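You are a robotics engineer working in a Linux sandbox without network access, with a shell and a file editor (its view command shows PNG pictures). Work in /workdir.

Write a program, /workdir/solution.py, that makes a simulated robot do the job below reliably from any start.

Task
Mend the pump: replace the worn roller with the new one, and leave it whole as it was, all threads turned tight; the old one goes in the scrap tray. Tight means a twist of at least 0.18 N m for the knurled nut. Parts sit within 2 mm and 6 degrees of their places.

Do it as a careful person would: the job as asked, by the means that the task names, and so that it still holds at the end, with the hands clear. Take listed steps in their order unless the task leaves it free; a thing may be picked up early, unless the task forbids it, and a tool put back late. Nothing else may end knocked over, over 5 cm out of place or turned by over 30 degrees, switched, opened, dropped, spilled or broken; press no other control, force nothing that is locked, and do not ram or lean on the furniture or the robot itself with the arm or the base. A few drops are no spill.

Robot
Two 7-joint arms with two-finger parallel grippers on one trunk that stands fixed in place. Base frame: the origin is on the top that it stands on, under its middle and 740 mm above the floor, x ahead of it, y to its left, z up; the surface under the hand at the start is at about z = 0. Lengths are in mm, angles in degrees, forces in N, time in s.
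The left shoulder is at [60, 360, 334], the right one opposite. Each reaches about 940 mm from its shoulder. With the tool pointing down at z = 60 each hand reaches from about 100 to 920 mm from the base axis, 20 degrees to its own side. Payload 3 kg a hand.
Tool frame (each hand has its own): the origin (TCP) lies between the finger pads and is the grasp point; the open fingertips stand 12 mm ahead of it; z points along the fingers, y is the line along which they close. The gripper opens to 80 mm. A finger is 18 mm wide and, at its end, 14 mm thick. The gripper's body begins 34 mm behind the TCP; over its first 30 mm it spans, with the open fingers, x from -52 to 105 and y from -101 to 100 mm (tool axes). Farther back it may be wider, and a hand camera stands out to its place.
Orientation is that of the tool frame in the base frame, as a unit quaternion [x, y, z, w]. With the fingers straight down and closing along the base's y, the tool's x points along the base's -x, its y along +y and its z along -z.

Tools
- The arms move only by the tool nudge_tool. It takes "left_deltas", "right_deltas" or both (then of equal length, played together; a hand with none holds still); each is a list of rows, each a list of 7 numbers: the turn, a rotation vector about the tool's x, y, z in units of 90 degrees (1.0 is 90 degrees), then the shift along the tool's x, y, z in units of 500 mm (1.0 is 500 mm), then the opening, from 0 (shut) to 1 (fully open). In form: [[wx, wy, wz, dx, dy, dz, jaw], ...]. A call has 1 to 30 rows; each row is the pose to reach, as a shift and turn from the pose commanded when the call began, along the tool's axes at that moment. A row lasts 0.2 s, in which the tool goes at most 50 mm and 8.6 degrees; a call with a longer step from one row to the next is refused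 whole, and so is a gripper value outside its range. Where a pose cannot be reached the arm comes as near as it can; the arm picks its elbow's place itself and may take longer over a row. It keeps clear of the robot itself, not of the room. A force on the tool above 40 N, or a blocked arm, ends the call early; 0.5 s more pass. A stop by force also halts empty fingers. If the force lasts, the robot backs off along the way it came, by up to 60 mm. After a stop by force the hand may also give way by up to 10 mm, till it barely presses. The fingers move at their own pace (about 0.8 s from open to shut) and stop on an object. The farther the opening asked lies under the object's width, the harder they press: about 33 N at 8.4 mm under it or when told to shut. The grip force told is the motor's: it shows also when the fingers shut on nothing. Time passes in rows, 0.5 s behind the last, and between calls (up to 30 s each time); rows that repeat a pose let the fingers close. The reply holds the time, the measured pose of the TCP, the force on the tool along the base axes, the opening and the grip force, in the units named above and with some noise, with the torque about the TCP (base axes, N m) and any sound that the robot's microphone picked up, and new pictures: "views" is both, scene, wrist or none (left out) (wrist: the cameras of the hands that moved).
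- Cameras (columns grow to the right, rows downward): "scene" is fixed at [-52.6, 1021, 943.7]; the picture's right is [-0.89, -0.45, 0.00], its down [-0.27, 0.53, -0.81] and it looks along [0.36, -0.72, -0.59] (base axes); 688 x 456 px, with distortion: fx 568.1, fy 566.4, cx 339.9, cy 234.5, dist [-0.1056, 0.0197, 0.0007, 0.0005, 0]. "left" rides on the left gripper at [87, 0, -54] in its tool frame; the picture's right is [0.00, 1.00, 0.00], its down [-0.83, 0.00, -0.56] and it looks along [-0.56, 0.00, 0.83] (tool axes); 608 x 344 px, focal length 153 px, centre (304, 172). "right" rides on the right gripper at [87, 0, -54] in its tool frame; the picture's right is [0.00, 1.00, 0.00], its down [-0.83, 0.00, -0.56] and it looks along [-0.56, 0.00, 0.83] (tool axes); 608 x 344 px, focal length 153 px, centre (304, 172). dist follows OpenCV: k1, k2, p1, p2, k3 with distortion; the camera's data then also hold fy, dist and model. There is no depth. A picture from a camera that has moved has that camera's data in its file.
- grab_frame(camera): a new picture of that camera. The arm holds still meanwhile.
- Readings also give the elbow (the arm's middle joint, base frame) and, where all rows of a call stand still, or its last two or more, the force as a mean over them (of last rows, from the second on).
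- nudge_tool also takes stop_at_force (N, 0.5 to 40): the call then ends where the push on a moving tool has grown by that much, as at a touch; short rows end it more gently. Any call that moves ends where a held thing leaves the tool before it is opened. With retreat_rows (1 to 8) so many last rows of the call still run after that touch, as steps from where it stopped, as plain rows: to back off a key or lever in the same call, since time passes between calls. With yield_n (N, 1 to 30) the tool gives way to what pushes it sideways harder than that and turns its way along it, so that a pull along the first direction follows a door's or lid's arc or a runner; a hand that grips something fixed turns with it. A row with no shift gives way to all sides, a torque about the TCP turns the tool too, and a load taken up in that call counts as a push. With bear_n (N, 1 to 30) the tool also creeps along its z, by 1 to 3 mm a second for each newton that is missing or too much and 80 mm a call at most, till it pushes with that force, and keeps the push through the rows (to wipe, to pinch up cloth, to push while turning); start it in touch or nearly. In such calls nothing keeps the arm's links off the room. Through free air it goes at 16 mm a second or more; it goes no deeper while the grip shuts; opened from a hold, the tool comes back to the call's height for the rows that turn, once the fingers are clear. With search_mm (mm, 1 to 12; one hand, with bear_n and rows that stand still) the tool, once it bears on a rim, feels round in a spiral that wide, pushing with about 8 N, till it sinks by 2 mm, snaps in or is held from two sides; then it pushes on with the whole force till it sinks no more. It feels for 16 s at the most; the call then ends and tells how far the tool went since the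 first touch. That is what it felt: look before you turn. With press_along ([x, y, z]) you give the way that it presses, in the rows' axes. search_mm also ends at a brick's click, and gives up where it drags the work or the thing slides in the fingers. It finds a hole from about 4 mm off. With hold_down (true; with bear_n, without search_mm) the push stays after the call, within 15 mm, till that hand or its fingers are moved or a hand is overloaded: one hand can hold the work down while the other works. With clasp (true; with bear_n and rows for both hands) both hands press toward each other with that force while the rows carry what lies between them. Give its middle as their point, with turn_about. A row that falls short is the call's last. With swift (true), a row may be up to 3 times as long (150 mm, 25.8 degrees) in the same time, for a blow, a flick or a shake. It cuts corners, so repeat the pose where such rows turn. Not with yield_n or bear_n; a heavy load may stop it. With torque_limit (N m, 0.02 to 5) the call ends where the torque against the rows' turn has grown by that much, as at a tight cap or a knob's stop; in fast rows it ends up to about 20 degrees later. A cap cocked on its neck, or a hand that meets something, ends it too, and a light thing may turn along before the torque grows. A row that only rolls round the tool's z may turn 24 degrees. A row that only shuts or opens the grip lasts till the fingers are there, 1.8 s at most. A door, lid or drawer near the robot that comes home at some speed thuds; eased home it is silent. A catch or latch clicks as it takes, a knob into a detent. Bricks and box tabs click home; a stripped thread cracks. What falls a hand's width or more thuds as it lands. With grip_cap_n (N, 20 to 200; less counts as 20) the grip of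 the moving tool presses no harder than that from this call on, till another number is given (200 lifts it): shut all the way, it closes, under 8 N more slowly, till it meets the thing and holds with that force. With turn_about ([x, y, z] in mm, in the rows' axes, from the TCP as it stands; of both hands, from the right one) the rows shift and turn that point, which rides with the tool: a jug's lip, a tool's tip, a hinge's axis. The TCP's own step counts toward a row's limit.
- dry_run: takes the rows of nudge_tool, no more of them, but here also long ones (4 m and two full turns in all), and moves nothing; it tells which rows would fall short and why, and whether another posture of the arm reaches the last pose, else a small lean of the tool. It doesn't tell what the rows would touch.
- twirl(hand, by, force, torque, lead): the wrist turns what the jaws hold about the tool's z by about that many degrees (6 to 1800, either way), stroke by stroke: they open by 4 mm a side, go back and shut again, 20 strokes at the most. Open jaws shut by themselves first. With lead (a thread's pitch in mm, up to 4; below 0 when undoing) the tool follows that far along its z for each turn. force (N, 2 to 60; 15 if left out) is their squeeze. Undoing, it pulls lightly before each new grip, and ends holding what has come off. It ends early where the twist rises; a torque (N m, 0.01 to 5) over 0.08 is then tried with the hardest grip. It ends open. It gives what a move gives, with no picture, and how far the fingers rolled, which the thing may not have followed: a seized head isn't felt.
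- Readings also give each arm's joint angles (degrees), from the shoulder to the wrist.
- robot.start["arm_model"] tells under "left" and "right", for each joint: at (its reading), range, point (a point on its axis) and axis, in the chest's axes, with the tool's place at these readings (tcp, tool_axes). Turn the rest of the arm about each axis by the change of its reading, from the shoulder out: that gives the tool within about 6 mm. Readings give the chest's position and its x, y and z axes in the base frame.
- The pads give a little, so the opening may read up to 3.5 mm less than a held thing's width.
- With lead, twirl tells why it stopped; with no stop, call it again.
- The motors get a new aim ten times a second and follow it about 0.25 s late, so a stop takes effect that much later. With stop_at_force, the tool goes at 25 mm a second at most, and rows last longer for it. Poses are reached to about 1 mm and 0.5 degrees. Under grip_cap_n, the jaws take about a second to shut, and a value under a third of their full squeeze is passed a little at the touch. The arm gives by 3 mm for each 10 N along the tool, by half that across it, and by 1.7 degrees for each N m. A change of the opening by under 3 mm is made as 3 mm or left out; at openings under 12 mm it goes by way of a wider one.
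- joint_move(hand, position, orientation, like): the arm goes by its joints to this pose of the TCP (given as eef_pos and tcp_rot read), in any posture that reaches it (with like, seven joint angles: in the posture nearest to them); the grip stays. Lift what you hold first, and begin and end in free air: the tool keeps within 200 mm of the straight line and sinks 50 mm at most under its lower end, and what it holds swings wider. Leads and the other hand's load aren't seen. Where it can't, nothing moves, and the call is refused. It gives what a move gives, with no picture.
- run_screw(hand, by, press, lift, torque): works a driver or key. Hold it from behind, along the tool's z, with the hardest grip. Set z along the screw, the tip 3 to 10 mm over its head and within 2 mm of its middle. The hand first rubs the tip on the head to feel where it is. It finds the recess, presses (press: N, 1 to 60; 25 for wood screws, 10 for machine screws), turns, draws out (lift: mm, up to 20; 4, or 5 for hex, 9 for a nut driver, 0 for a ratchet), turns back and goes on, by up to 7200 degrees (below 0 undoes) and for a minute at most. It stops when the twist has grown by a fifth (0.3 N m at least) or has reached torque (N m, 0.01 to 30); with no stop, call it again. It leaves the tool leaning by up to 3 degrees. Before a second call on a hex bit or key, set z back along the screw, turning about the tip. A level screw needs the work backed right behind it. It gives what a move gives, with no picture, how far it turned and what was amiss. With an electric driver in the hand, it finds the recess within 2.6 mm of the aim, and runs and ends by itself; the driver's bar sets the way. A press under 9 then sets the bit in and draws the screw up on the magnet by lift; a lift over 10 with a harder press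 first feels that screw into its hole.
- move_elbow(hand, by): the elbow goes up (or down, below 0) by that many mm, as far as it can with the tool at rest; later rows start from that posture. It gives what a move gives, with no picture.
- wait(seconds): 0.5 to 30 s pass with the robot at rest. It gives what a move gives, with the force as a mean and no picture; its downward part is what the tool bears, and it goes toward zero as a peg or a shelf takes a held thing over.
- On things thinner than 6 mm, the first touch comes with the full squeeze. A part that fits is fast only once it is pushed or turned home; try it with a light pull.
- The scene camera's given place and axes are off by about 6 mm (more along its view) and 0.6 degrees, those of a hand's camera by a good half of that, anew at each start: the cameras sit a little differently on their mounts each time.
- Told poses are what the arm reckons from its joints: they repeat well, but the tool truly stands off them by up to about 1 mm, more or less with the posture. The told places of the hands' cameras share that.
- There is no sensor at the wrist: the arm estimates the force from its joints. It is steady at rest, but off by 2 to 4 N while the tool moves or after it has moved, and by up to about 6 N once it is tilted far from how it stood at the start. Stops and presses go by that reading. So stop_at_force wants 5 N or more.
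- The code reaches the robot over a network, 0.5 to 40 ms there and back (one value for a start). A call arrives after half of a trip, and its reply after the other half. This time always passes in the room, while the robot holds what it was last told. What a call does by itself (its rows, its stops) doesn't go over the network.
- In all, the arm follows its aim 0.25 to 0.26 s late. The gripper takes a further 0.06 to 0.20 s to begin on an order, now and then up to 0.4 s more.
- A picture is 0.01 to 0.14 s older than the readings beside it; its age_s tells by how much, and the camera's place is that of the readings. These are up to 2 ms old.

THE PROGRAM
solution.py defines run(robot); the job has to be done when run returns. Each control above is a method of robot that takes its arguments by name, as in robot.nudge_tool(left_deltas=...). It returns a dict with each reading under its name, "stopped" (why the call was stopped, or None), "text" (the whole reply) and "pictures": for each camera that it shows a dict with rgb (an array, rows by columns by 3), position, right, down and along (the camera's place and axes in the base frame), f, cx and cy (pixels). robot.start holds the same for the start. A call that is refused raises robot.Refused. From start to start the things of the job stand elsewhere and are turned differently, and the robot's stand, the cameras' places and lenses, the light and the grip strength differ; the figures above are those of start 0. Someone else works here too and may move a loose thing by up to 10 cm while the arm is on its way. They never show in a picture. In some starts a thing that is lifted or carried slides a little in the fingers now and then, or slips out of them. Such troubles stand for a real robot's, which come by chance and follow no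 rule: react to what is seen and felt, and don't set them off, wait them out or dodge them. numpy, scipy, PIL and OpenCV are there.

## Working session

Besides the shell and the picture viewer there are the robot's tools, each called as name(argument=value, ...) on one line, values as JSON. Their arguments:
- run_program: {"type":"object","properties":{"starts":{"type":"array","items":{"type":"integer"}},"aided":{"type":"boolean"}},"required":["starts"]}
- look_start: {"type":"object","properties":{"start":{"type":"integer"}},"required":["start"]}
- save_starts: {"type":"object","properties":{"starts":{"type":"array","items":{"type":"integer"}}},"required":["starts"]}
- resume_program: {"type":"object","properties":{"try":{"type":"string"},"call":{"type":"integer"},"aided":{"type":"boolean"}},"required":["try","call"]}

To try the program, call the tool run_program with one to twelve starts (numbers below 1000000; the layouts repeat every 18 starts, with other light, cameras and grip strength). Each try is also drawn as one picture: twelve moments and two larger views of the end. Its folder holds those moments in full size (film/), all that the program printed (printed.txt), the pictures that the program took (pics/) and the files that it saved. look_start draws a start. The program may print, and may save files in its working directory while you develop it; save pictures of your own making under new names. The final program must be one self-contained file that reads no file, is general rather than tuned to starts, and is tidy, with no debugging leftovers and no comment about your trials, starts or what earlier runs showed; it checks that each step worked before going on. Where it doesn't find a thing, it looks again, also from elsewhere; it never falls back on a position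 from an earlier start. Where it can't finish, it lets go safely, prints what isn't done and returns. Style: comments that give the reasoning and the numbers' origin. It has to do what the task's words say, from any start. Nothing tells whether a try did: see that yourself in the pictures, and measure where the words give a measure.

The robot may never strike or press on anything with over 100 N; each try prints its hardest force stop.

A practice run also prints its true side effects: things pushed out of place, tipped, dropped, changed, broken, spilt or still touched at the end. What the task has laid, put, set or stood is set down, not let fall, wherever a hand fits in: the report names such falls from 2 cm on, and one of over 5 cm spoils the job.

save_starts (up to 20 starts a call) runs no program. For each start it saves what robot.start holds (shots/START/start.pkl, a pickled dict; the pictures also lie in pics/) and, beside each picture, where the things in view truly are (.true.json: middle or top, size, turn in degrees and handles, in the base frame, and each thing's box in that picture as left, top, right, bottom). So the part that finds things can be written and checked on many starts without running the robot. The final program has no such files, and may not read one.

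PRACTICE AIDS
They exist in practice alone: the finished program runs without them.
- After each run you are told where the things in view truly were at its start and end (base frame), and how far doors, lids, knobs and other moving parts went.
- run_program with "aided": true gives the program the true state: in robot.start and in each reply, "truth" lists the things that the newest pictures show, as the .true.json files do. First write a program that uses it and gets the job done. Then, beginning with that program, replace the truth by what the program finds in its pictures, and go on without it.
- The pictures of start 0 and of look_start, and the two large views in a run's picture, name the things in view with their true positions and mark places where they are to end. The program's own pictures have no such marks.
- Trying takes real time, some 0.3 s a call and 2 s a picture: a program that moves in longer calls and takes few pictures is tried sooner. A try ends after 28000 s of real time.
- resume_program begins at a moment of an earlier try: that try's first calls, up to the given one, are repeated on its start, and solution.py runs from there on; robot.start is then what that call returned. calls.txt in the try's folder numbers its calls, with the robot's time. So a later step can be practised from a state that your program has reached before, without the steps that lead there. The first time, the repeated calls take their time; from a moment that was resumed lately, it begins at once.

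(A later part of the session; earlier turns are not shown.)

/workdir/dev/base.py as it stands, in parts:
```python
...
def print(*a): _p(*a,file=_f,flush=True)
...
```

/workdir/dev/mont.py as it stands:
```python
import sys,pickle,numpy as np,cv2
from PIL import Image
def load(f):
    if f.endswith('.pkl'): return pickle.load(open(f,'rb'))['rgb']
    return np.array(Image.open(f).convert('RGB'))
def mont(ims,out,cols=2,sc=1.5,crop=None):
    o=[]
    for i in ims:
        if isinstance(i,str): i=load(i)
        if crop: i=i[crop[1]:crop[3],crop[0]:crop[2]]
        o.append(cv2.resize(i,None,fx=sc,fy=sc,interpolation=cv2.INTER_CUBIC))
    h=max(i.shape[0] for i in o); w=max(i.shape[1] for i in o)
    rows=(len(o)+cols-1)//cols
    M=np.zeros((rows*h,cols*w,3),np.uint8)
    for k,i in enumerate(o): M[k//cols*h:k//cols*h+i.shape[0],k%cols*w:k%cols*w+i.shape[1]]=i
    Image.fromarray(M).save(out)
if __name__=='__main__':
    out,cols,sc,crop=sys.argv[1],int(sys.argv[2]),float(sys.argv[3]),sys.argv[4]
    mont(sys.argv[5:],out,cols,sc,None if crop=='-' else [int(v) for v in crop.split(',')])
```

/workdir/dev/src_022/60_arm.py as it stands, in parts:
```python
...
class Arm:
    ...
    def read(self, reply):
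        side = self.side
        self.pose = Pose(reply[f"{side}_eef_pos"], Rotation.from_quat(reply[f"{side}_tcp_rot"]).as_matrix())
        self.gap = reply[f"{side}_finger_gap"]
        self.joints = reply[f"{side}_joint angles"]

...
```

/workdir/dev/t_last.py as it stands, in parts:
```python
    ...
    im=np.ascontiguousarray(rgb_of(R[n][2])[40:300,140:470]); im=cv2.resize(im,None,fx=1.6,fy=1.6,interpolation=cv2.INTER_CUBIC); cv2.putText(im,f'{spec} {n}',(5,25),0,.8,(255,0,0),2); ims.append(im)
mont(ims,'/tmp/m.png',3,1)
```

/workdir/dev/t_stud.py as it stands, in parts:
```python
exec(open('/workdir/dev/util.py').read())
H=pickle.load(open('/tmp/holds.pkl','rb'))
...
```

```bash
cd /workdir && for s in 121 126 127 131; do echo "=== $s"; tail -n 45 runs/023_start$s/log.txt | cut -c1-170; done
```

```text
=== 121
122  198.2  put_by knurled nut 1
122  198.2   bring knurled nut 1 [317.  186.2 117. ]
122  198.2    pick_up knurled nut 1 [317.  186.2 117. ]
122  198.2     park
123  202.5      . joint r 0  [ 483.  -541.6  380. ] y21.9 t0.1 F [-0.3  0.7 -0.3] Tz 0.09 g 41.6/0 q [-22  -1 130   0 -45] head pan, tilt: [-6.4, 59.1]
124  204.5      . joint r 0  [ 215.  -793.4  379.7] y-25.3 t0.3 F [1.  0.1 0.3] Tz 0.07 g 41.6/0 q [-69  -1 130   0 -45] head pan, tilt: [-6.4, 59.1]
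125  206.5      . joint r 0  [-152.5 -768.7  379.7] y-72.3 t0.3 F [ 0.3 -0.2 -0.4] Tz -0.01 g 41.6/0 q [-113   -4  130   -1  -44] head pan, tilt: [-6.4, 59.1]
126  209.2     . joint l 0  [ 54.7 820.1 379.6] y45.8 t0.4 F [ 1.6  0.3 -0.8] Tz -0.05 g 80.0/0 q [-88  -3 130  -1 -44] head pan, tilt: [-6.4, 59.1]
127  211.1     . joint l 0  [382.6 686.6 379.8] y0.2 t0.2 F [ 2.1  1.2 -0.7] Tz -0.12 g 80.0/0 q [-45   0 130   0 -45] head pan, tilt: [-6.4, 59.1]
128  213.9     . joint l 0  [519.4 360.7 379.9] y-44.8 t0.2 F [ 0.6  1.7 -0.3] Tz 0.04 g 80.0/0 q [  0   0 130   0 -45] head pan, tilt: [-6.4, 59.1]
129  216.1     . joint l 0  [419.3 200.7 330.1] y0.0 t34.0 F [-0.1 -0.1 -1.6] Tz -0.01 g 80.0/0 q [ 37 -18 124   9  18] head pan, tilt: [-6.4, 59.1]
130  216.1     T media pump [307.0, 122.0, 65.0] -97.0 0; roller [317.0, 100.0, 89.0] -97.0 0; roller [322.0, 141.0, 89.0] -97.0 0; roller [174.0, 0.0, 13.0] 176.0 0; rol
130  216.1     = follow pump view130 ([309.0 120.5 -7.9 y-96.7 t0.1] 0.91)
130  216.1     = follow scrap tray view130 ([233.7 -148.8 0.0 y131.7 t0.0] 0.75)
130  216.1     calibrate
131  218.9      . joint l 0  [309.  120.4 252.2] y1.0 t0.0 F [ 3.3 -1.2 -0.9] Tz 0.10 g 80.0/0 q [ 43   1 161   1  44] head pan, tilt: [-6.4, 59.1]
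132  218.9      T media pump [307.0, 122.0, 65.0] -97.0 0; roller [317.0, 100.0, 89.0] -97.0 0; roller [322.0, 141.0, 89.0] -97.0 0; roller [174.0, 0.0, 13.0] 176.0 0; ro
132  218.9      = follow pump view132 ([313.7 119.9 -8.8 y-96.8 t0.1] 0.89)
133  220.4      . nudge l 4  [313.4 119.9 169.1] y1.5 t0.1 F [0.6 1.6 0.5] Tz 0.00 g 80.0/0 q [  2 165   1  44] head pan, tilt: [-6.4, 59.1]
134  220.4      T media pump [307.0, 122.0, 65.0] -97.0 0; roller [317.0, 100.0, 89.0] -97.0 0; roller [322.0, 141.0, 89.0] -97.0 0; roller [174.0, 0.0, 13.0] 176.0 0; ro
135  221.7      . nudge l 3  [313.3 119.9 215. ] y1.5 t0.0 F [ 1.   1.  -2.5] Tz 0.00 g 80.0/0 q [  2 163   1  44] head pan, tilt: [-6.4, 59.1]
136  223.2      . joint l 0  [312.4 120.6 215.3] y-33.6 t0.2 F [ 1.5  0.7 -0.5] Tz 0.02 g 80.0/0 q [ 43   1 163   1   9] head pan, tilt: [-6.4, 59.1]
137  224.3      . nudge l 3  [311.9 121.2 168.9] y-33.5 t0.1 F [0.8 2.2 0. ] Tz 0.02 g 80.0/0 q [  1 165   0  10] head pan, tilt: [-6.4, 59.1]
138  224.3      T media pump [307.0, 122.0, 65.0] -97.0 0; roller [317.0, 100.0, 89.0] -97.0 0; roller [322.0, 141.0, 89.0] -97.0 0; roller [174.0, 0.0, 13.0] 176.0 0; ro
139  225.7      . nudge l 3  [312.5 121.3 215.3] y-33.4 t0.2 F [0.8 1.2 0.7] Tz -0.05 g 80.0/0 q [  1 163   1  10] head pan, tilt: [-6.4, 59.1]
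140  227.5      . joint l 0  [306.3 121.7 215.3] y-79.0 t0.1 F [2.5 0.3 0. ] Tz -0.06 g 80.0/0 q [ 44   0 164   0 -35] head pan, tilt: [-6.4, 59.1]
141  228.7      . nudge l 3  [306.1 121.5 168.6] y-78.9 t0.1 F [0.6 0.5 0.3] Tz 0.18 g 80.0/0 q [  0 166   0 -35] head pan, tilt: [-6.4, 59.1]
142  228.7      T media pump [307.0, 122.0, 65.0] -97.0 0; roller [317.0, 100.0, 89.0] -97.0 0; roller [322.0, 141.0, 89.0] -97.0 0; roller [174.0, 0.0, 13.0] 176.0 0; ro
143  230.1      . nudge l 3  [305.9 121.9 215.8] y-78.8 t0.2 F [ 0.9  1.5 -0.7] Tz -0.06 g 80.0/0 q [  0 164   0 -35] head pan, tilt: [-6.4, 59.1]
144  232.0      . joint l 0  [306.8 121.4 215. ] y-129.1 t0.3 F [ 1.2  0.3 -0.1] Tz 0.04 g 80.0/0 q [ 44   0 164   0 -85] head pan, tilt: [-6.4, 59.1]
145  233.2      . nudge l 3  [306.4 121.7 168.8] y-129.0 t0.3 F [-0.9 -0.4  1.8] Tz 0.16 g 80.0/0 q [  0 166   0 -85] head pan, tilt: [-6.4, 59.1]
146  233.2      T media pump [307.0, 122.0, 65.0] -97.0 0; roller [317.0, 100.0, 89.0] -97.0 0; roller [322.0, 141.0, 89.0] -97.0 0; roller [174.0, 0.0, 13.0] 176.0 0; ro
147  234.7      . nudge l 3  [305.8 122.1 215.4] y-129.0 t0.2 F [ 1.8  0.8 -0.5] Tz -0.04 g 80.0/0 q [  0 164   0 -85] head pan, tilt: [-6.4, 59.1]
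148  236.6      . joint l 0  [306.8 121.7 215.1] y-179.1 t0.2 F [1.1 0.4 0.6] Tz 0.02 g 80.0/0 q [  46   -2  164   -1 -134] head pan, tilt: [-6.4, 59.1]
149  237.7      . nudge l 3  [306.8 122.  168.8] y-178.9 t0.2 F [ 2.   0.4 -0.2] Tz 0.22 g 80.0/0 q [  -2  166   -1 -134] head pan, tilt: [-6.4, 59.1]
150  237.7      T media pump [307.0, 122.0, 65.0] -97.0 0; roller [317.0, 100.0, 89.0] -97.0 0; roller [322.0, 141.0, 89.0] -97.0 0; roller [174.0, 0.0, 13.0] 176.0 0; ro
150  237.7     = calibrate left [1.56, -0.33, -8.88, 0.21, 0.15, -0.03] [307.0 122.0 -0.7 y-96.6 t0.1] 0.89
150  237.7     !! Trouble there is no room for the hand round the knurled nut 1
150  237.7  withdraw
151  239.2   . nudge l 2  [306.9 122.  169. ] y-178.9 t0.2 F [ 1.9  0.5 -0.2] Tz 0.23 g 80.0/0 q [  -2  166   -1 -134] head pan, tilt: [-6.4, 59.1]
152  240.7   . nudge l 5  [306.4 122.8 330.1] y-178.9 t0.1 F [ 1.5  1.7 -0.8] Tz -0.01 g 80.0/0 q [  -1  154   -1 -134] head pan, tilt: [-6.4, 59.1]
153  243.6   . joint l 0  [520.  365.5 380.2] y-44.3 t0.1 F [1.  0.6 0.7] Tz 0.02 g 80.0/0 q [  1  -2 130  -1 -44] head pan, tilt: [-6.4, 59.1]
154  246.3   . joint l 0  [384.  687.  380.1] y0.1 t0.3 F [ 1.9 -0.8 -0.7] Tz 0.03 g 80.0/0 q [-46   0 130   0 -45] head pan, tilt: [-6.4, 59.1]
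155  248.2   . joint l 0  [ 59.8 819.4 380. ] y45.0 t0.3 F [0.1 0.1 0. ] Tz 0.01 g 80.0/0 q [-87  -3 130  -1 -44] head pan, tilt: [-6.4, 59.1]
155  248.2  END cpu 16
=== 126
493  799.7       . nudge r 13 stop=8.0 [439.6 280.4  57.4] y-258.6 t0.0 F [-1.5 -0.1 -0.6] Tz 0.00 g 41.6/0 q [  3  74  -3 -41] 
494  799.7       T media pump [278.0, 132.0, 65.0] -38.0 0; roller [301.0, 129.0, 89.0] -38.0 0; roller [269.0, 154.0, 89.0] -38.0 0; roller [263.0, 113.0, 89.0] -160.0 0
494  799.7       = follow knurled nut 1 view494 ([439.6 279.9 0.0 y-93.6 t0.0] 1.00)
494  799.7       close_on knurled nut 1 [439.6 279.9 17.0 y-78.6 t180.0]
495  802.1        . nudge r 9 stop=8.0 [439.8 279.9  16.8] y-258.6 t0.0 F [0.8 0.5 0.5] Tz 0.07 g 41.6/0 q [  3  72  -3 -40] 
496  803.3        . nudge r 2  [439.8 279.8  16.8] y-258.9 t0.0 F [-0.1  0.4  1. ] Tz 0.04 g 24.9/43 q [  3  72  -3 -40] 
496  803.3       = close_on True
497  804.6       . nudge r 4  [439.1 279.9  46.7] y-258.9 t0.0 F [-2.3 -1.2  0.1] Tz -0.04 g 24.9/43 q [  1  74  -2 -41] 
497  804.6     approach pump [226.0 173.3 133.8 y-62.3 t180.0]
498  806.6      . nudge r 7  [439.4 279.2 180.2] y-258.9 t0.2 F [-1.2 -0.3 -1.2] Tz -0.02 g 24.9/43 q [  2  75  -2 -41] 
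499  807.5      . nudge r 2  [439.8 279.  216.1] y-258.9 t0.0 F [-1.5 -1.6 -0.3] Tz -0.07 g 24.9/43 q [  3  73  -2 -41] 
500  808.7      . joint r 0  [359.9 248.3 215. ] y-253.1 t12.9 F [0.3 0.  1.2] Tz -0.04 g 24.9/43 q [ 74 -11  84  -2 -41] 
500  808.7      DROP knurled nut 1 [360.0 248.5 215.7 y-73.3 t167.2]
501  810.0      . nudge r 2  [360.  248.3 214.9] y-253.1 t12.9 F [0.3 0.  1.3] Tz -0.04 g 59.8/0 q [-11  84  -2 -41] heard: thud
501  810.0      !! Lost dropped on purpose
501  810.0  recover knurled nut 1
502  811.2   . nudge r 2  [359.9 248.5 216.1] y-253.1 t12.9 F [0.3 0.6 1.1] Tz -0.06 g 41.8/0 q [-11  84  -2 -41] 
503  814.7   . wait r 0 seco=3 [359.9 248.5 216.1] y-253.1 t12.9 F [0.2 0.5 1.1] Tz -0.08 g 41.8/0 q [-11  84  -2 -41] 
504  814.7   T media pump [278.0, 132.0, 65.0] -38.0 0; roller [301.0, 129.0, 89.0] -38.0 0; roller [269.0, 154.0, 89.0] -38.0 0; roller [263.0, 113.0, 89.0] -160.0 0; ro
504  814.7   = follow pump view504 ([278.4 132.3 0.0 y-37.7 t0.1] 0.90)
504  814.7   = search knurled nut 1 view504 True [380.5 173.8 0.0 y0.0 t0.0] 381,174,0/t0:0.86 384,182,7/t54:0.78 393,175,13/t90:0.56 381,174,18/t180:0.50 315,146,64/t0:0
504  814.7  screw_on knurled nut 1
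504  814.7   install knurled nut 1 6.00
504  814.7    put_on knurled nut 1 6.00
504  814.7     bring knurled nut 1 [226.4 172.8 117.1] 
504  814.7      pick_up knurled nut 1 [226.4 172.8 117.1]
505  817.3       . nudge r 2  [359.9 248.5 216.1] y-253.1 t12.9 F [0.2 0.5 1.1] Tz -0.07 g 49.7/0 q [-11  84  -2 -41] 
505  817.3       approach knurled nut 1 [395.8 200.3 42.7 y-120.0 t130.0]
506  817.3        REFUSED joint_move [382.0483397383853, 177.1609093939043, 215.0] it found no way there; nothing moved
507  820.2        . nudge r 12  [378.8 182.4 214.5] y65.3 t45.3 F [-1.9  1.2  1.1] Tz 0.11 g 49.7/0 q [-12  23   6  -8] right hand out of reach, approached as far as the 
508  821.2        . move_ r 0 by=300 [378.5 182.5 214.4] y65.3 t45.3 F [-1.4  1.1 -2. ] Tz 0.09 g 49.7/0 q [-10  31   3  -8] 
509  822.2        . nudge r 3  [378.1 179.7 213.7] y64.5 t46.1 F [-2.1  0.4  1. ] Tz 0.11 g 49.7/0 q [-8 26  3 -7] right hand out of reach, approached as far as the arm c
510  823.1        . move_ r 0 by=300 [378.1 179.5 213.9] y64.5 t46.2 F [-2.7  0.4  1.6] Tz 0.15 g 49.7/0 q [-7 28  2 -7] 
511  824.0        . nudge r 3  [377.9 178.2 213.7] y63.9 t46.5 F [0.3 1.8 2. ] Tz -0.04 g 49.7/0 q [-7 28  2 -6] right hand out of reach, approached as far as the arm can
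512  824.9        . move_ r 0 by=300 [378.1 178.1 214. ] y63.9 t46.5 F [-0.6  0.9  0.6] Tz -0.02 g 49.7/0 q [-7 29  2 -6] 
512  824.9        !! Trouble the right arm does not reach [382. 177. 215.]
512  824.9  withdraw
513  826.0   . nudge r 2  [378.1 178.1 214. ] y64.0 t46.5 F [-0.5  0.9  0.5] Tz -0.01 g 61.8/0 q [-7 29  2 -6] 
514  826.8   . nudge r 4  [376.4 175.9 233.8] y63.9 t46.5 F [-1.2 -0.1  1.1] Tz 0.05 g 61.8/0 q [-6 29  2 -6] right hand out of reach, approached as far as the arm can: r
515  827.7   . move_ r 0 by=300 [376.3 175.8 233.4] y64.1 t46.6 F [-1.2 -0.1  1. ] Tz 0.03 g 61.8/0 q [-6 29  2 -6] 
516  828.4   . nudge r 4  [376.  174.5 242.9] y63.9 t46.5 F [0.6 2.5 0.3] Tz -0.02 g 61.8/0 q [-6 27  1 -6] right hand out of reach, approached as far as the arm can: row
517  829.3   . move_ r 0 by=300 [375.9 174.3 243. ] y64.0 t46.5 F [-0.3  1.9  0.1] Tz 0.05 g 61.8/0 q [-6 29  1 -6] 
518  830.1   . nudge r 3  [374.7 173.5 254.1] y64.0 t46.4 F [-2.3 -0.7  1.2] Tz 0.13 g 61.8/0 q [-6 26  1 -6] right hand out of reach, approached as far as the arm can: r
519  831.0   . move_ r 0 by=300 [374.5 173.3 253.8] y64.0 t46.5 F [-1.1 -0.5  1.9] Tz 0.10 g 61.8/0 q [-6 28  1 -6] 
519  831.0  END cpu 31
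=== 127
387  641.5     = measure_hold view387 worn roller grip-point [10. -0.  3.] axis [ 53.2  -0.  -21.3] yaw -89.7 0.94
387  641.5     !! Trouble the worn roller could not be set down
387  641.5  withdraw
387  641.5   set_aside worn roller left [ 279.9 -181.   179.8]
387  641.5    free_spot worn roller left [ 279.9 -181.   179.8] ()
387  641.5    = free_spot [340.1 600.9 21.2 y-94.4 t130.0]
388  645.3    . nudge l 5  [ 279.3 -181.   330.5] y-52.5 t50.0 F [-1.   1.9  0.5] Tz 0.28 g 18.6/36 q [18 48  3 21] 
389  648.7    . joint l 0  [310.4 210.1 329.9] y20.1 t49.8 F [-1.4  2.7 -0.3] Tz 0.46 g 18.6/36 q [ 55 -40 142  16  40] 
390  651.2    . joint l 0  [340.1 601.4 329.5] y85.5 t50.0 F [-1.6  1.2 -1.1] Tz -0.02 g 18.6/36 q [ -5 -49 126  21  30] 
391  653.0    . nudge l 6  [339.2 600.7 179.8] y85.4 t50.1 F [-2.   1.9 -0.3] Tz -0.02 g 18.6/35 q [-47 132  31  12] 
392  653.0    T media pump [274.0, 240.0, 65.0] -72.0 0; roller [292.0, 224.0, 89.0] -72.0 0; roller [279.0, 264.0, 89.0] -72.0 0; roller [238.0, -125.0, 13.0] -54.0 0; r
392  653.0    = follow pump view392 ([275.5 239.4 0.3 y-71.9 t0.4] 0.75)
392  653.0    = measure_hold view392 worn roller grip-point [10. -0.  3.] axis [ 53.2  -0.  -21.3] yaw -89.7 0.75
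392  653.0    free_spot worn roller left [ 279.9 -181.   179.8] ([340. 600.   0.])
392  653.0    = free_spot [399.7 580.9 21.2 y-72.1 t130.0]
393  656.7    . nudge l 2  [339.3 600.8 215.4] y85.6 t50.1 F [-2.4  1.3 -0.6] Tz 0.01 g 18.6/36 q [-48 132  28  17] 
394  659.0    . joint l 0  [399.8 581.  214.8] y-252.2 t50.0 F [-2.9  0.4 -0.9] Tz -0.24 g 18.6/36 q [-56   5 138  42  34] 
395  660.1    . nudge l 3  [399.9 580.9 180.2] y-251.8 t50.0 F [-1.8  1.5 -0.4] Tz -0.19 g 18.6/36 q [  5 138  42  32] 
396  660.1    T media pump [274.0, 240.0, 65.0] -72.0 0; roller [292.0, 224.0, 89.0] -72.0 0; roller [279.0, 264.0, 89.0] -72.0 0; roller [238.0, -125.0, 13.0] -54.0 0; r
396  660.1    = follow pump view396 ([275.0 238.0 0.4 y-71.7 t0.6] 0.77)
396  660.1    = measure_hold view396 worn roller grip-point [10. -0.  3.] axis [ 53.2  -0.  -21.3] yaw -89.7 0.77
396  660.1    free_spot worn roller left [ 279.9 -181.   179.8] ([340. 600.   0.] [400. 580.   0.])
396  660.1    = free_spot [480.5 -20.8 21.2 y122.9 t130.0]
397  664.9    . nudge l 5  [398.8 580.9 330.4] y-251.8 t50.1 F [-1.4  0.7 -0.6] Tz -0.28 g 18.6/36 q [  3 133  40  44] 
398  667.0    . joint l 0  [440.4 279.9 330.1] y19.3 t50.1 F [-1.3  1.5 -1.6] Tz 0.18 g 18.6/36 q [-25  27 117  16  20] 
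399  669.9    . joint l 0  [480.5 -21.  329.7] y-57.0 t49.9 F [-0.3  1.6  0.3] Tz 0.06 g 18.6/36 q [ 54 -12  59  -6 -18] 
400  671.6    . nudge l 6  [479.9 -20.8 179.8] y-57.4 t50.2 F [-0.8  0.6 -0.1] Tz -0.02 g 18.6/36 q [-10  72  -4 -14] 
401  671.6    T media pump [274.0, 240.0, 65.0] -72.0 0; roller [292.0, 224.0, 89.0] -72.0 0; roller [279.0, 264.0, 89.0] -72.0 0; roller [238.0, -125.0, 13.0] -54.0 0; r
401  671.6    = follow pump view401 ([272.7 240.2 -0.1 y-71.9 t0.4] 0.82)
401  671.6    = follow scrap tray view401 ([368.3 -33.1 0.0 y173.8 t0.0] 1.00)
401  671.6    = measure_hold view401 worn roller grip-point [10. -0.  3.] axis [ 53.2  -0.  -21.3] yaw -89.7 1.00
401  671.6    free_spot worn roller left [ 279.9 -181.   179.8] ([340. 600.   0.] [400. 580.   0.] [480. -20.   0.])
401  671.6    = free_spot [379.8 520.9 21.2 y-78.4 t130.0]
402  676.1    . nudge l 5  [480.1 -19.2 331.2] y-57.4 t50.2 F [-0.4 -0.7  0.1] Tz 0.06 g 18.6/36 q [-12  60  -6 -18] 
403  678.6    . joint l 0  [429.9 250.3 330.2] y28.6 t50.1 F [-1.6  1.9 -1.4] Tz 0.04 g 18.6/36 q [ 18 -15 123  24  28] 
404  680.9    . joint l 0  [380.4 520.9 330.1] y-258.3 t50.1 F [-2.4  1.   0.3] Tz 0.06 g 18.2/36 q [-13 -32 141  32  49] 
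405  682.2    . nudge l 7  [380.3 520.6 213.8] y-258.4 t50.3 F [-1.2  1.1 -1.3] Tz 0.02 g 0.0/26 q [-34 146  39  33] heard: thud | stopped in row 5 (left hand): the held 
405  682.2    !! Lost the worn roller slipped out of the fingers
406  689.5   . nudge l 30 stop=8.0 [380.  520.7  65.3] y-258.3 t50.1 F [-3.2  1.3  0. ] Tz -0.01 g 0.0/25 q [-29 142  57  12] 
407  690.6   . nudge l 2  [380.  520.7  65.2] y-258.3 t50.1 F [-3.3  1.3 -0.1] Tz -0.01 g 12.2/0 q [-29 142  57  12] 
408  692.3   . nudge l 6  [379.6 521.3 179.7] y-258.3 t50.1 F [-1.1 -0.6 -1.5] Tz -0.07 g 12.2/0 q [-33 146  42  28] 
409  693.9   . nudge l 5  [379.3 521.9 330.2] y-258.3 t50.1 F [-2.3  1.8 -0.4] Tz -0.14 g 12.2/0 q [-31 141  32  49] 
410  696.8   . joint l 0  [300.5 752.1 380. ] y13.6 t0.1 F [-1.2 -0.1  0.2] Tz 0.00 g 12.2/0 q [-60   1 130   0 -45] 
411  699.0   . joint l 0  [ 61.5 820.5 379.8] y45.0 t0.2 F [-2.3  0.4 -0.7] Tz -0.05 g 12.2/0 q [-86  -3 130  -1 -44] 
411  699.0  END cpu 52
=== 131
452  735.0     close_on worn roller [441.0 -3.9 17.0 y-79.6 t180.0]
453  736.4      . nudge r 2  [441.   -4.5  57.1] y-259.6 t0.3 F [ 0.6 -0.3 -0.1] Tz 0.03 g 43.1/0 q [  1 132  -1 -56] 
454  738.4      . nudge r 9 stop=8.0 [441.3  -3.9  32.3] y-259.7 t0.3 F [0.1 0.9 3.2] Tz -0.02 g 43.1/0 q [  1 131  -1 -56] stopped in row 7 (right hand): the force on th
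455  739.6      . nudge r 3  [440.5  -3.9  56.7] y-259.7 t0.3 F [0.3 0.8 1. ] Tz -0.08 g 43.1/0 q [  1 132  -2 -56] 
455  739.6     = close_on False
455  739.6     park
456  741.6      . nudge r 6  [440.3  -4.4 180.3] y-259.7 t0.3 F [1.5 1.3 0.4] Tz 0.04 g 43.1/0 q [  3 133  -1 -56] 
457  743.1      . nudge r 5  [440.4  -5.6 330.1] y-259.6 t0.3 F [0.4 1.5 2.7] Tz 0.08 g 43.1/0 q [  4 124   0 -58] 
458  745.4      . joint r 0  [ 509.8 -455.9  380.3] y32.8 t0.2 F [ 2.3 -0.1  0.5] Tz 0.00 g 43.1/0 q [-11  -1 130   0 -45] 
459  747.7      . joint r 0  [ 239.8 -783.4  379.6] y-22.0 t0.3 F [ 0.5  1.1 -0.5] Tz -0.01 g 43.1/0 q [-67   0 130   0 -45] 
460  749.8      . joint r 0  [-184.3 -749.5  380. ] y-76.9 t0.0 F [1.2 1.1 1.3] Tz 0.06 g 43.1/0 q [-118   -4  130   -1  -44] 
461  752.6     . joint l 0  [ -0.1 816.4 380.1] y52.5 t0.1 F [-0.6  0.4  1.6] Tz -0.19 g 43.1/0 q [-96  -2 130   0 -45] 
462  754.7     . joint l 0  [363.  705.1 379.7] y3.7 t0.2 F [0.5 0.7 0.9] Tz -0.17 g 43.1/0 q [-49   0 130   0 -45] 
463  756.8     . joint l 0  [519.4 359.1 379.8] y-44.9 t0.1 F [ 1.7  1.2 -1.1] Tz -0.05 g 43.1/0 q [  0   0 130   0 -45] 
464  759.8     . joint l 0  [419.8 200.2 329.6] y-0.2 t34.1 F [ 1.1  1.1 -1.3] Tz 0.08 g 43.1/0 q [ 37 -18 124   9  17] 
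465  759.8     T media pump [379.0, 148.0, 65.0] -76.0 0; roller [396.0, 131.0, 89.0] -76.0 0; roller [385.0, 171.0, 89.0] -76.0 0; roller [474.0, 8.0, 10.0] -175.0 90; r
465  759.8     = follow pump view465 ([378.2 148.8 -1.4 y-75.5 t0.3] 0.98)
465  759.8     = follow scrap tray view465 ([262.0 -193.5 0.0 y35.4 t0.0] 0.88)
466  761.0     . nudge l 2  [419.8 200.2 329.7] y-0.2 t34.1 F [ 1.1  1.1 -1.2] Tz 0.09 g 43.1/0 q [-18 124   9  17] 
466  761.0     approach worn roller [444.0 -20.5 53.3 y100.4 t155.0]
467  762.8      . joint l 0  [444.  -20.7 215.4] y-79.8 t25.1 F [ 1.3  0.3 -0.8] Tz -0.04 g 43.1/0 q [ 61 -13 109  -9 -28] 
468  763.9      . nudge l 3  [444.3 -20.6 179.4] y-79.5 t25.0 F [2.9 1.2 0.8] Tz 0.12 g 43.1/0 q [-12 111  -9 -27] 
469  763.9      T media pump [379.0, 148.0, 65.0] -76.0 0; roller [396.0, 131.0, 89.0] -76.0 0; roller [385.0, 171.0, 89.0] -76.0 0; roller [474.0, 8.0, 10.0] -175.0 90; 
469  763.9      = follow pump view469 ([376.6 147.9 -0.5 y-75.2 t0.2] 0.90)
469  763.9      = follow scrap tray view469 ([262.0 -195.8 0.0 y36.4 t0.0] 0.87)
469  763.9      = follow worn roller view469 ([437.7 14.0 10.5 y-168.0 t90.0] 0.90)
470  765.1     . nudge l 2  [442.7 -10.6 180.7] y-78.3 t24.7 F [ 3.1 -0.6  1.7] Tz -0.06 g 43.1/0 q [-12 112  -8 -27] 
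471  770.7     . nudge l 13 stop=8.0 [443.6 -10.8  52.5] y-77.7 t25.1 F [2.9 1.4 0.9] Tz 0.06 g 43.1/0 q [-12 112  -7 -25] 
472  770.7     T media pump [379.0, 148.0, 65.0] -76.0 0; roller [396.0, 131.0, 89.0] -76.0 0; roller [474.0, 8.0, 10.0] -175.0 90; roller plate [195.0, -61.0, 14.0] -87.
472  770.7     = follow worn roller view472 ([438.2 14.0 10.5 y-169.7 t90.0] 0.83)
472  770.7     = search worn roller view472 False [438.2 14.0 10.5 y-169.7 t90.0] 440,1,0/t0:0.45 443,-12,10/t90:0.85
472  770.7     close_on worn roller [439.8 5.2 17.0 y100.3 t155.0]
473  772.1      . nudge l 2  [442.  -11.   52.6] y-79.8 t25.2 F [2.1 0.7 1.6] Tz -0.09 g 43.1/0 q [-11 113  -8 -26] 
474  774.0      . nudge l 8 stop=8.0 [441.5  -3.   33.9] y-79.8 t25.2 F [2.2 0.4 2.8] Tz -0.08 g 43.1/0 q [-11 114  -8 -26] stopped in row 7 (left hand): the force on the
475  775.1      . nudge l 3  [442.8 -10.7  52.4] y-79.4 t24.8 F [ 2.4  1.  -1.6] Tz -0.16 g 43.1/0 q [-11 113  -8 -26] 
475  775.1     = close_on False
475  775.1     !! Trouble the worn roller could not be picked up
475  775.1  withdraw
476  776.2   . nudge l 2  [442.8 -10.7  52.3] y-79.4 t24.8 F [ 2.4  1.  -1.6] Tz -0.16 g 55.2/0 q [-11 113  -8 -26] 
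477  778.2   . nudge l 7  [442.2 -10.8 179.7] y-79.4 t24.8 F [ 2.1 -1.1 -1.5] Tz -0.12 g 55.2/0 q [-11 113 -10 -27] 
478  779.7   . nudge l 5  [443.5 -10.3 330.2] y-79.4 t24.8 F [ 1.2 -0.8 -0.5] Tz -0.11 g 55.2/0 q [-10 103 -11 -29] 
479  782.3   . joint l 0  [519.9 365.6 380.3] y-44.4 t0.1 F [ 2.2  0.2 -0.9] Tz -0.13 g 55.2/0 q [  0  -1 130   0 -45] 
480  784.5   . joint l 0  [383.2 687.6 379.5] y0.3 t0.2 F [ 2.  -0.6  0.2] Tz -0.05 g 55.2/0 q [-45   0 130   0 -45] 
481  786.5   . joint l 0  [ 59.5 820.  379.9] y44.9 t0.2 F [ 1.9 -0.3  0.9] Tz -0.18 g 55.2/0 q [-87  -3 130  -1 -44] 
481  786.5  END cpu 39
```

```bash
cd /workdir && ls runs/023_start121/film && python3 - <<'E'
exec(open('/workdir/dev/util.py').read())
from PIL import Image
ims=[]
for s in (120,121,122,123,125,126,127,128,129,130,131):
    fs=sorted(glob.glob(f'runs/023_start{s}/film/*'))
    im=np.array(Image.open(fs[-1]).convert('RGB'))
    cv2.putText(im,str(s),(10,30),0,1,(255,255,0),2)
    ims.append(im); print(s,fs[-1],im.shape)
mont(ims[:6],3,'/tmp/m.png') if False else None
h,w=ims[0].shape[:2]
W=np.zeros((h*4,w*3,3),np.uint8)
for i,im in enumerate(ims): W[i//3*h:(i//3+1)*h,i%3*w:(i%3+1)*w]=im[:h,:w]
Image.fromarray(W).save('/tmp/m.png'); print(W.shape)
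E
for s in 120 121 122 123 125 128 129 130; do echo "=== $s"; grep -A14 DROP runs/023_start$s/log.txt | tail -n 15 | grep -E "DROP|search|follow|Trouble" | cut -c1-260; done
```

```text
00_0s.png
01_23s.png
02_42s.png
03_59s.png
04_76s.png
05_96s.png
06_107s.png
07_130s.png
08_154s.png
09_184s.png
10_219s.png
11_248s.png
120 runs/023_start120/film/11_325s.png (400, 640, 3)
121 runs/023_start121/film/11_248s.png (400, 640, 3)
122 runs/023_start122/film/11_479s.png (400, 640, 3)
123 runs/023_start123/film/11_688s.png (400, 640, 3)
125 runs/023_start125/film/11_528s.png (400, 640, 3)
126 runs/023_start126/film/11_831s.png (400, 640, 3)
127 runs/023_start127/film/11_699s.png (400, 640, 3)
128 runs/023_start128/film/11_241s.png (400, 640, 3)
129 runs/023_start129/film/11_546s.png (400, 640, 3)
130 runs/023_start130/film/11_248s.png (400, 640, 3)
131 runs/023_start131/film/11_787s.png (400, 640, 3)
(1600, 1920, 3)
=== 120
191  306.9    DROP knurled nut 2 [336.1 -213.8 214.9 y99.8 t177.1]
195  312.8   = follow scrap tray view195 ([349.7 -189.3 0.0 y89.4 t0.0] 1.00)
195  312.8   = search knurled nut 2 view195 False None 361,-128,0/t0:0.20 369,-124,7/t54:0.28 361,-139,13/t90:0.34 366,-131,18/t180:0.35 328,-153,4/t0:0.21 337,-155,11/t54:0.42 340,-155,17/t90:0.31 329,-154,22/t180:0.19 403,-185,0/t0:0.26 390,-189,7/t54:0.40 3
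198  317.1    = follow pump view198 ([297.9 28.2 0.2 y-108.7 t0.2] 0.80)
198  317.1    = follow scrap tray view198 ([346.8 -189.8 0.0 y89.4 t0.0] 0.80)
=== 121
115  186.7    DROP knurled nut 1 [351.4 55.2 215.2 y-45.3 t166.4]
119  192.7   = follow pump view119 ([307.4 121.4 0.2 y-97.2 t0.2] 0.89)
119  192.7   = follow scrap tray view119 ([226.9 -157.2 0.0 y129.6 t0.0] 0.87)
119  192.7   = search knurled nut 1 view119 False None 280,-199,0/t0:0.43 274,-202,7/t54:0.44 275,-187,13/t90:0.49 278,-203,18/t180:0.40 629,325,0/t0:0.27 636,329,7/t54:0.46 624,319,13/t90:0.49 625,319,18/t180:0.36 40,-14,0/t0:0.28 47,-25,7/t54:0.30 46,-22,13/
122  198.2    = follow pump view122 ([308.6 120.7 0.1 y-97.3 t0.0] 0.87)
=== 122
234  423.6    DROP knurled nut 2 [365.6 195.0 215.4 y-13.9 t174.1]
238  429.5   = follow pump view238 ([356.1 343.9 0.6 y-74.3 t0.4] 0.90)
238  429.5   = follow scrap tray view238 ([269.9 97.7 0.0 y169.1 t0.0] 0.90)
238  429.5   = search knurled nut 2 view238 True [371.6 379.1 71.0 y-24.9 t54.0] 41,26,0/t0:0.28 49,34,7/t54:0.28 51,28,13/t90:0.22 33,22,18/t180:0.21 387,317,64/t0:0.56 400,309,71/t54:0.49 377,322,77/t90:0.45 389,311,82/t180:0.50 377,383,64/t0:0.40 372,379,71
=== 123
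311  512.0    DROP bridge [422.6 -206.8 214.9 y-114.9 t177.6]
315  517.9   = follow pump view315 ([274.5 173.1 -0.5 y-150.9 t0.5] 0.77)
315  517.9   = follow scrap tray view315 ([283.2 -125.9 0.0 y167.5 t0.0] 0.91)
315  517.9   = search bridge view315 True [422.9 -187.6 0.0 y154.5 t0.0] 423,-188,0/t0:0.81 416,-199,15/t93:0.64
=== 125
321  508.2     DROP new roller [180.4 -11.2 215.0 y20.2 t173.5]
326  515.4     = follow pump view326 ([192.7 17.8 0.4 y-62.6 t0.1] 0.80)
327  515.4   = follow pump view327 ([192.7 17.9 0.4 y-62.6 t0.2] 0.92)
327  515.4   = search new roller view327 False None 375,-174,0/t0:0.36 384,-190,10/t90:0.46 377,-288,0/t0:0.30 398,-319,10/t90:0.36 88,122,0/t0:0.38 96,124,10/t90:0.49
=== 128
113  183.1    DROP knurled nut 1 [374.4 -174.5 215.0 y-100.6 t176.2]
117  189.1   = follow scrap tray view117 ([207.9 -158.2 0.0 y120.1 t0.0] 0.84)
117  189.1   = search knurled nut 1 view117 True [248.0 103.9 82.5 y90.0 t180.0] 244,-212,0/t0:0.48 251,-226,7/t54:0.56 232,-209,13/t90:0.43 248,-214,18/t180:0.41 249,114,64/t0:0.63 245,130,71/t54:0.84 249,106,77/t90:0.63 248,104,82/t180:0.72 218,160,64/t0:0.0
=== 129
288  472.2    DROP worn roller [356.9 -167.6 215.0 y-140.9 t172.5]
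292  478.4   = follow pump view292 ([297.2 105.0 -1.9 y-87.1 t0.2] 0.83)
292  478.4   = follow scrap tray view292 ([350.2 -184.2 0.0 y100.1 t0.0] 1.00)
292  478.4   = search worn roller view292 True [387.3 -207.4 14.5 y9.2 t90.0] 388,-196,4/t0:0.70 387,-207,14/t90:1.00
=== 130
116  192.3    DROP knurled nut 1 [340.0 40.0 215.0 y-80.0 t175.6]
120  198.4   = follow scrap tray view120 ([150.0 -31.7 0.0 y90.5 t0.0] 0.83)
120  198.4   = search knurled nut 1 view120 True [693.0 -66.8 12.5 y-13.4 t90.0] 697,-59,0/t0:0.57 695,-66,7/t54:0.45 693,-67,13/t90:0.61 703,-60,18/t180:0.55 700,-29,0/t0:0.40 706,-31,7/t54:0.52 702,-20,13/t90:0.47 705,-29,18/t180:0.35 702,-11,0/t0:0.43 699,-
```

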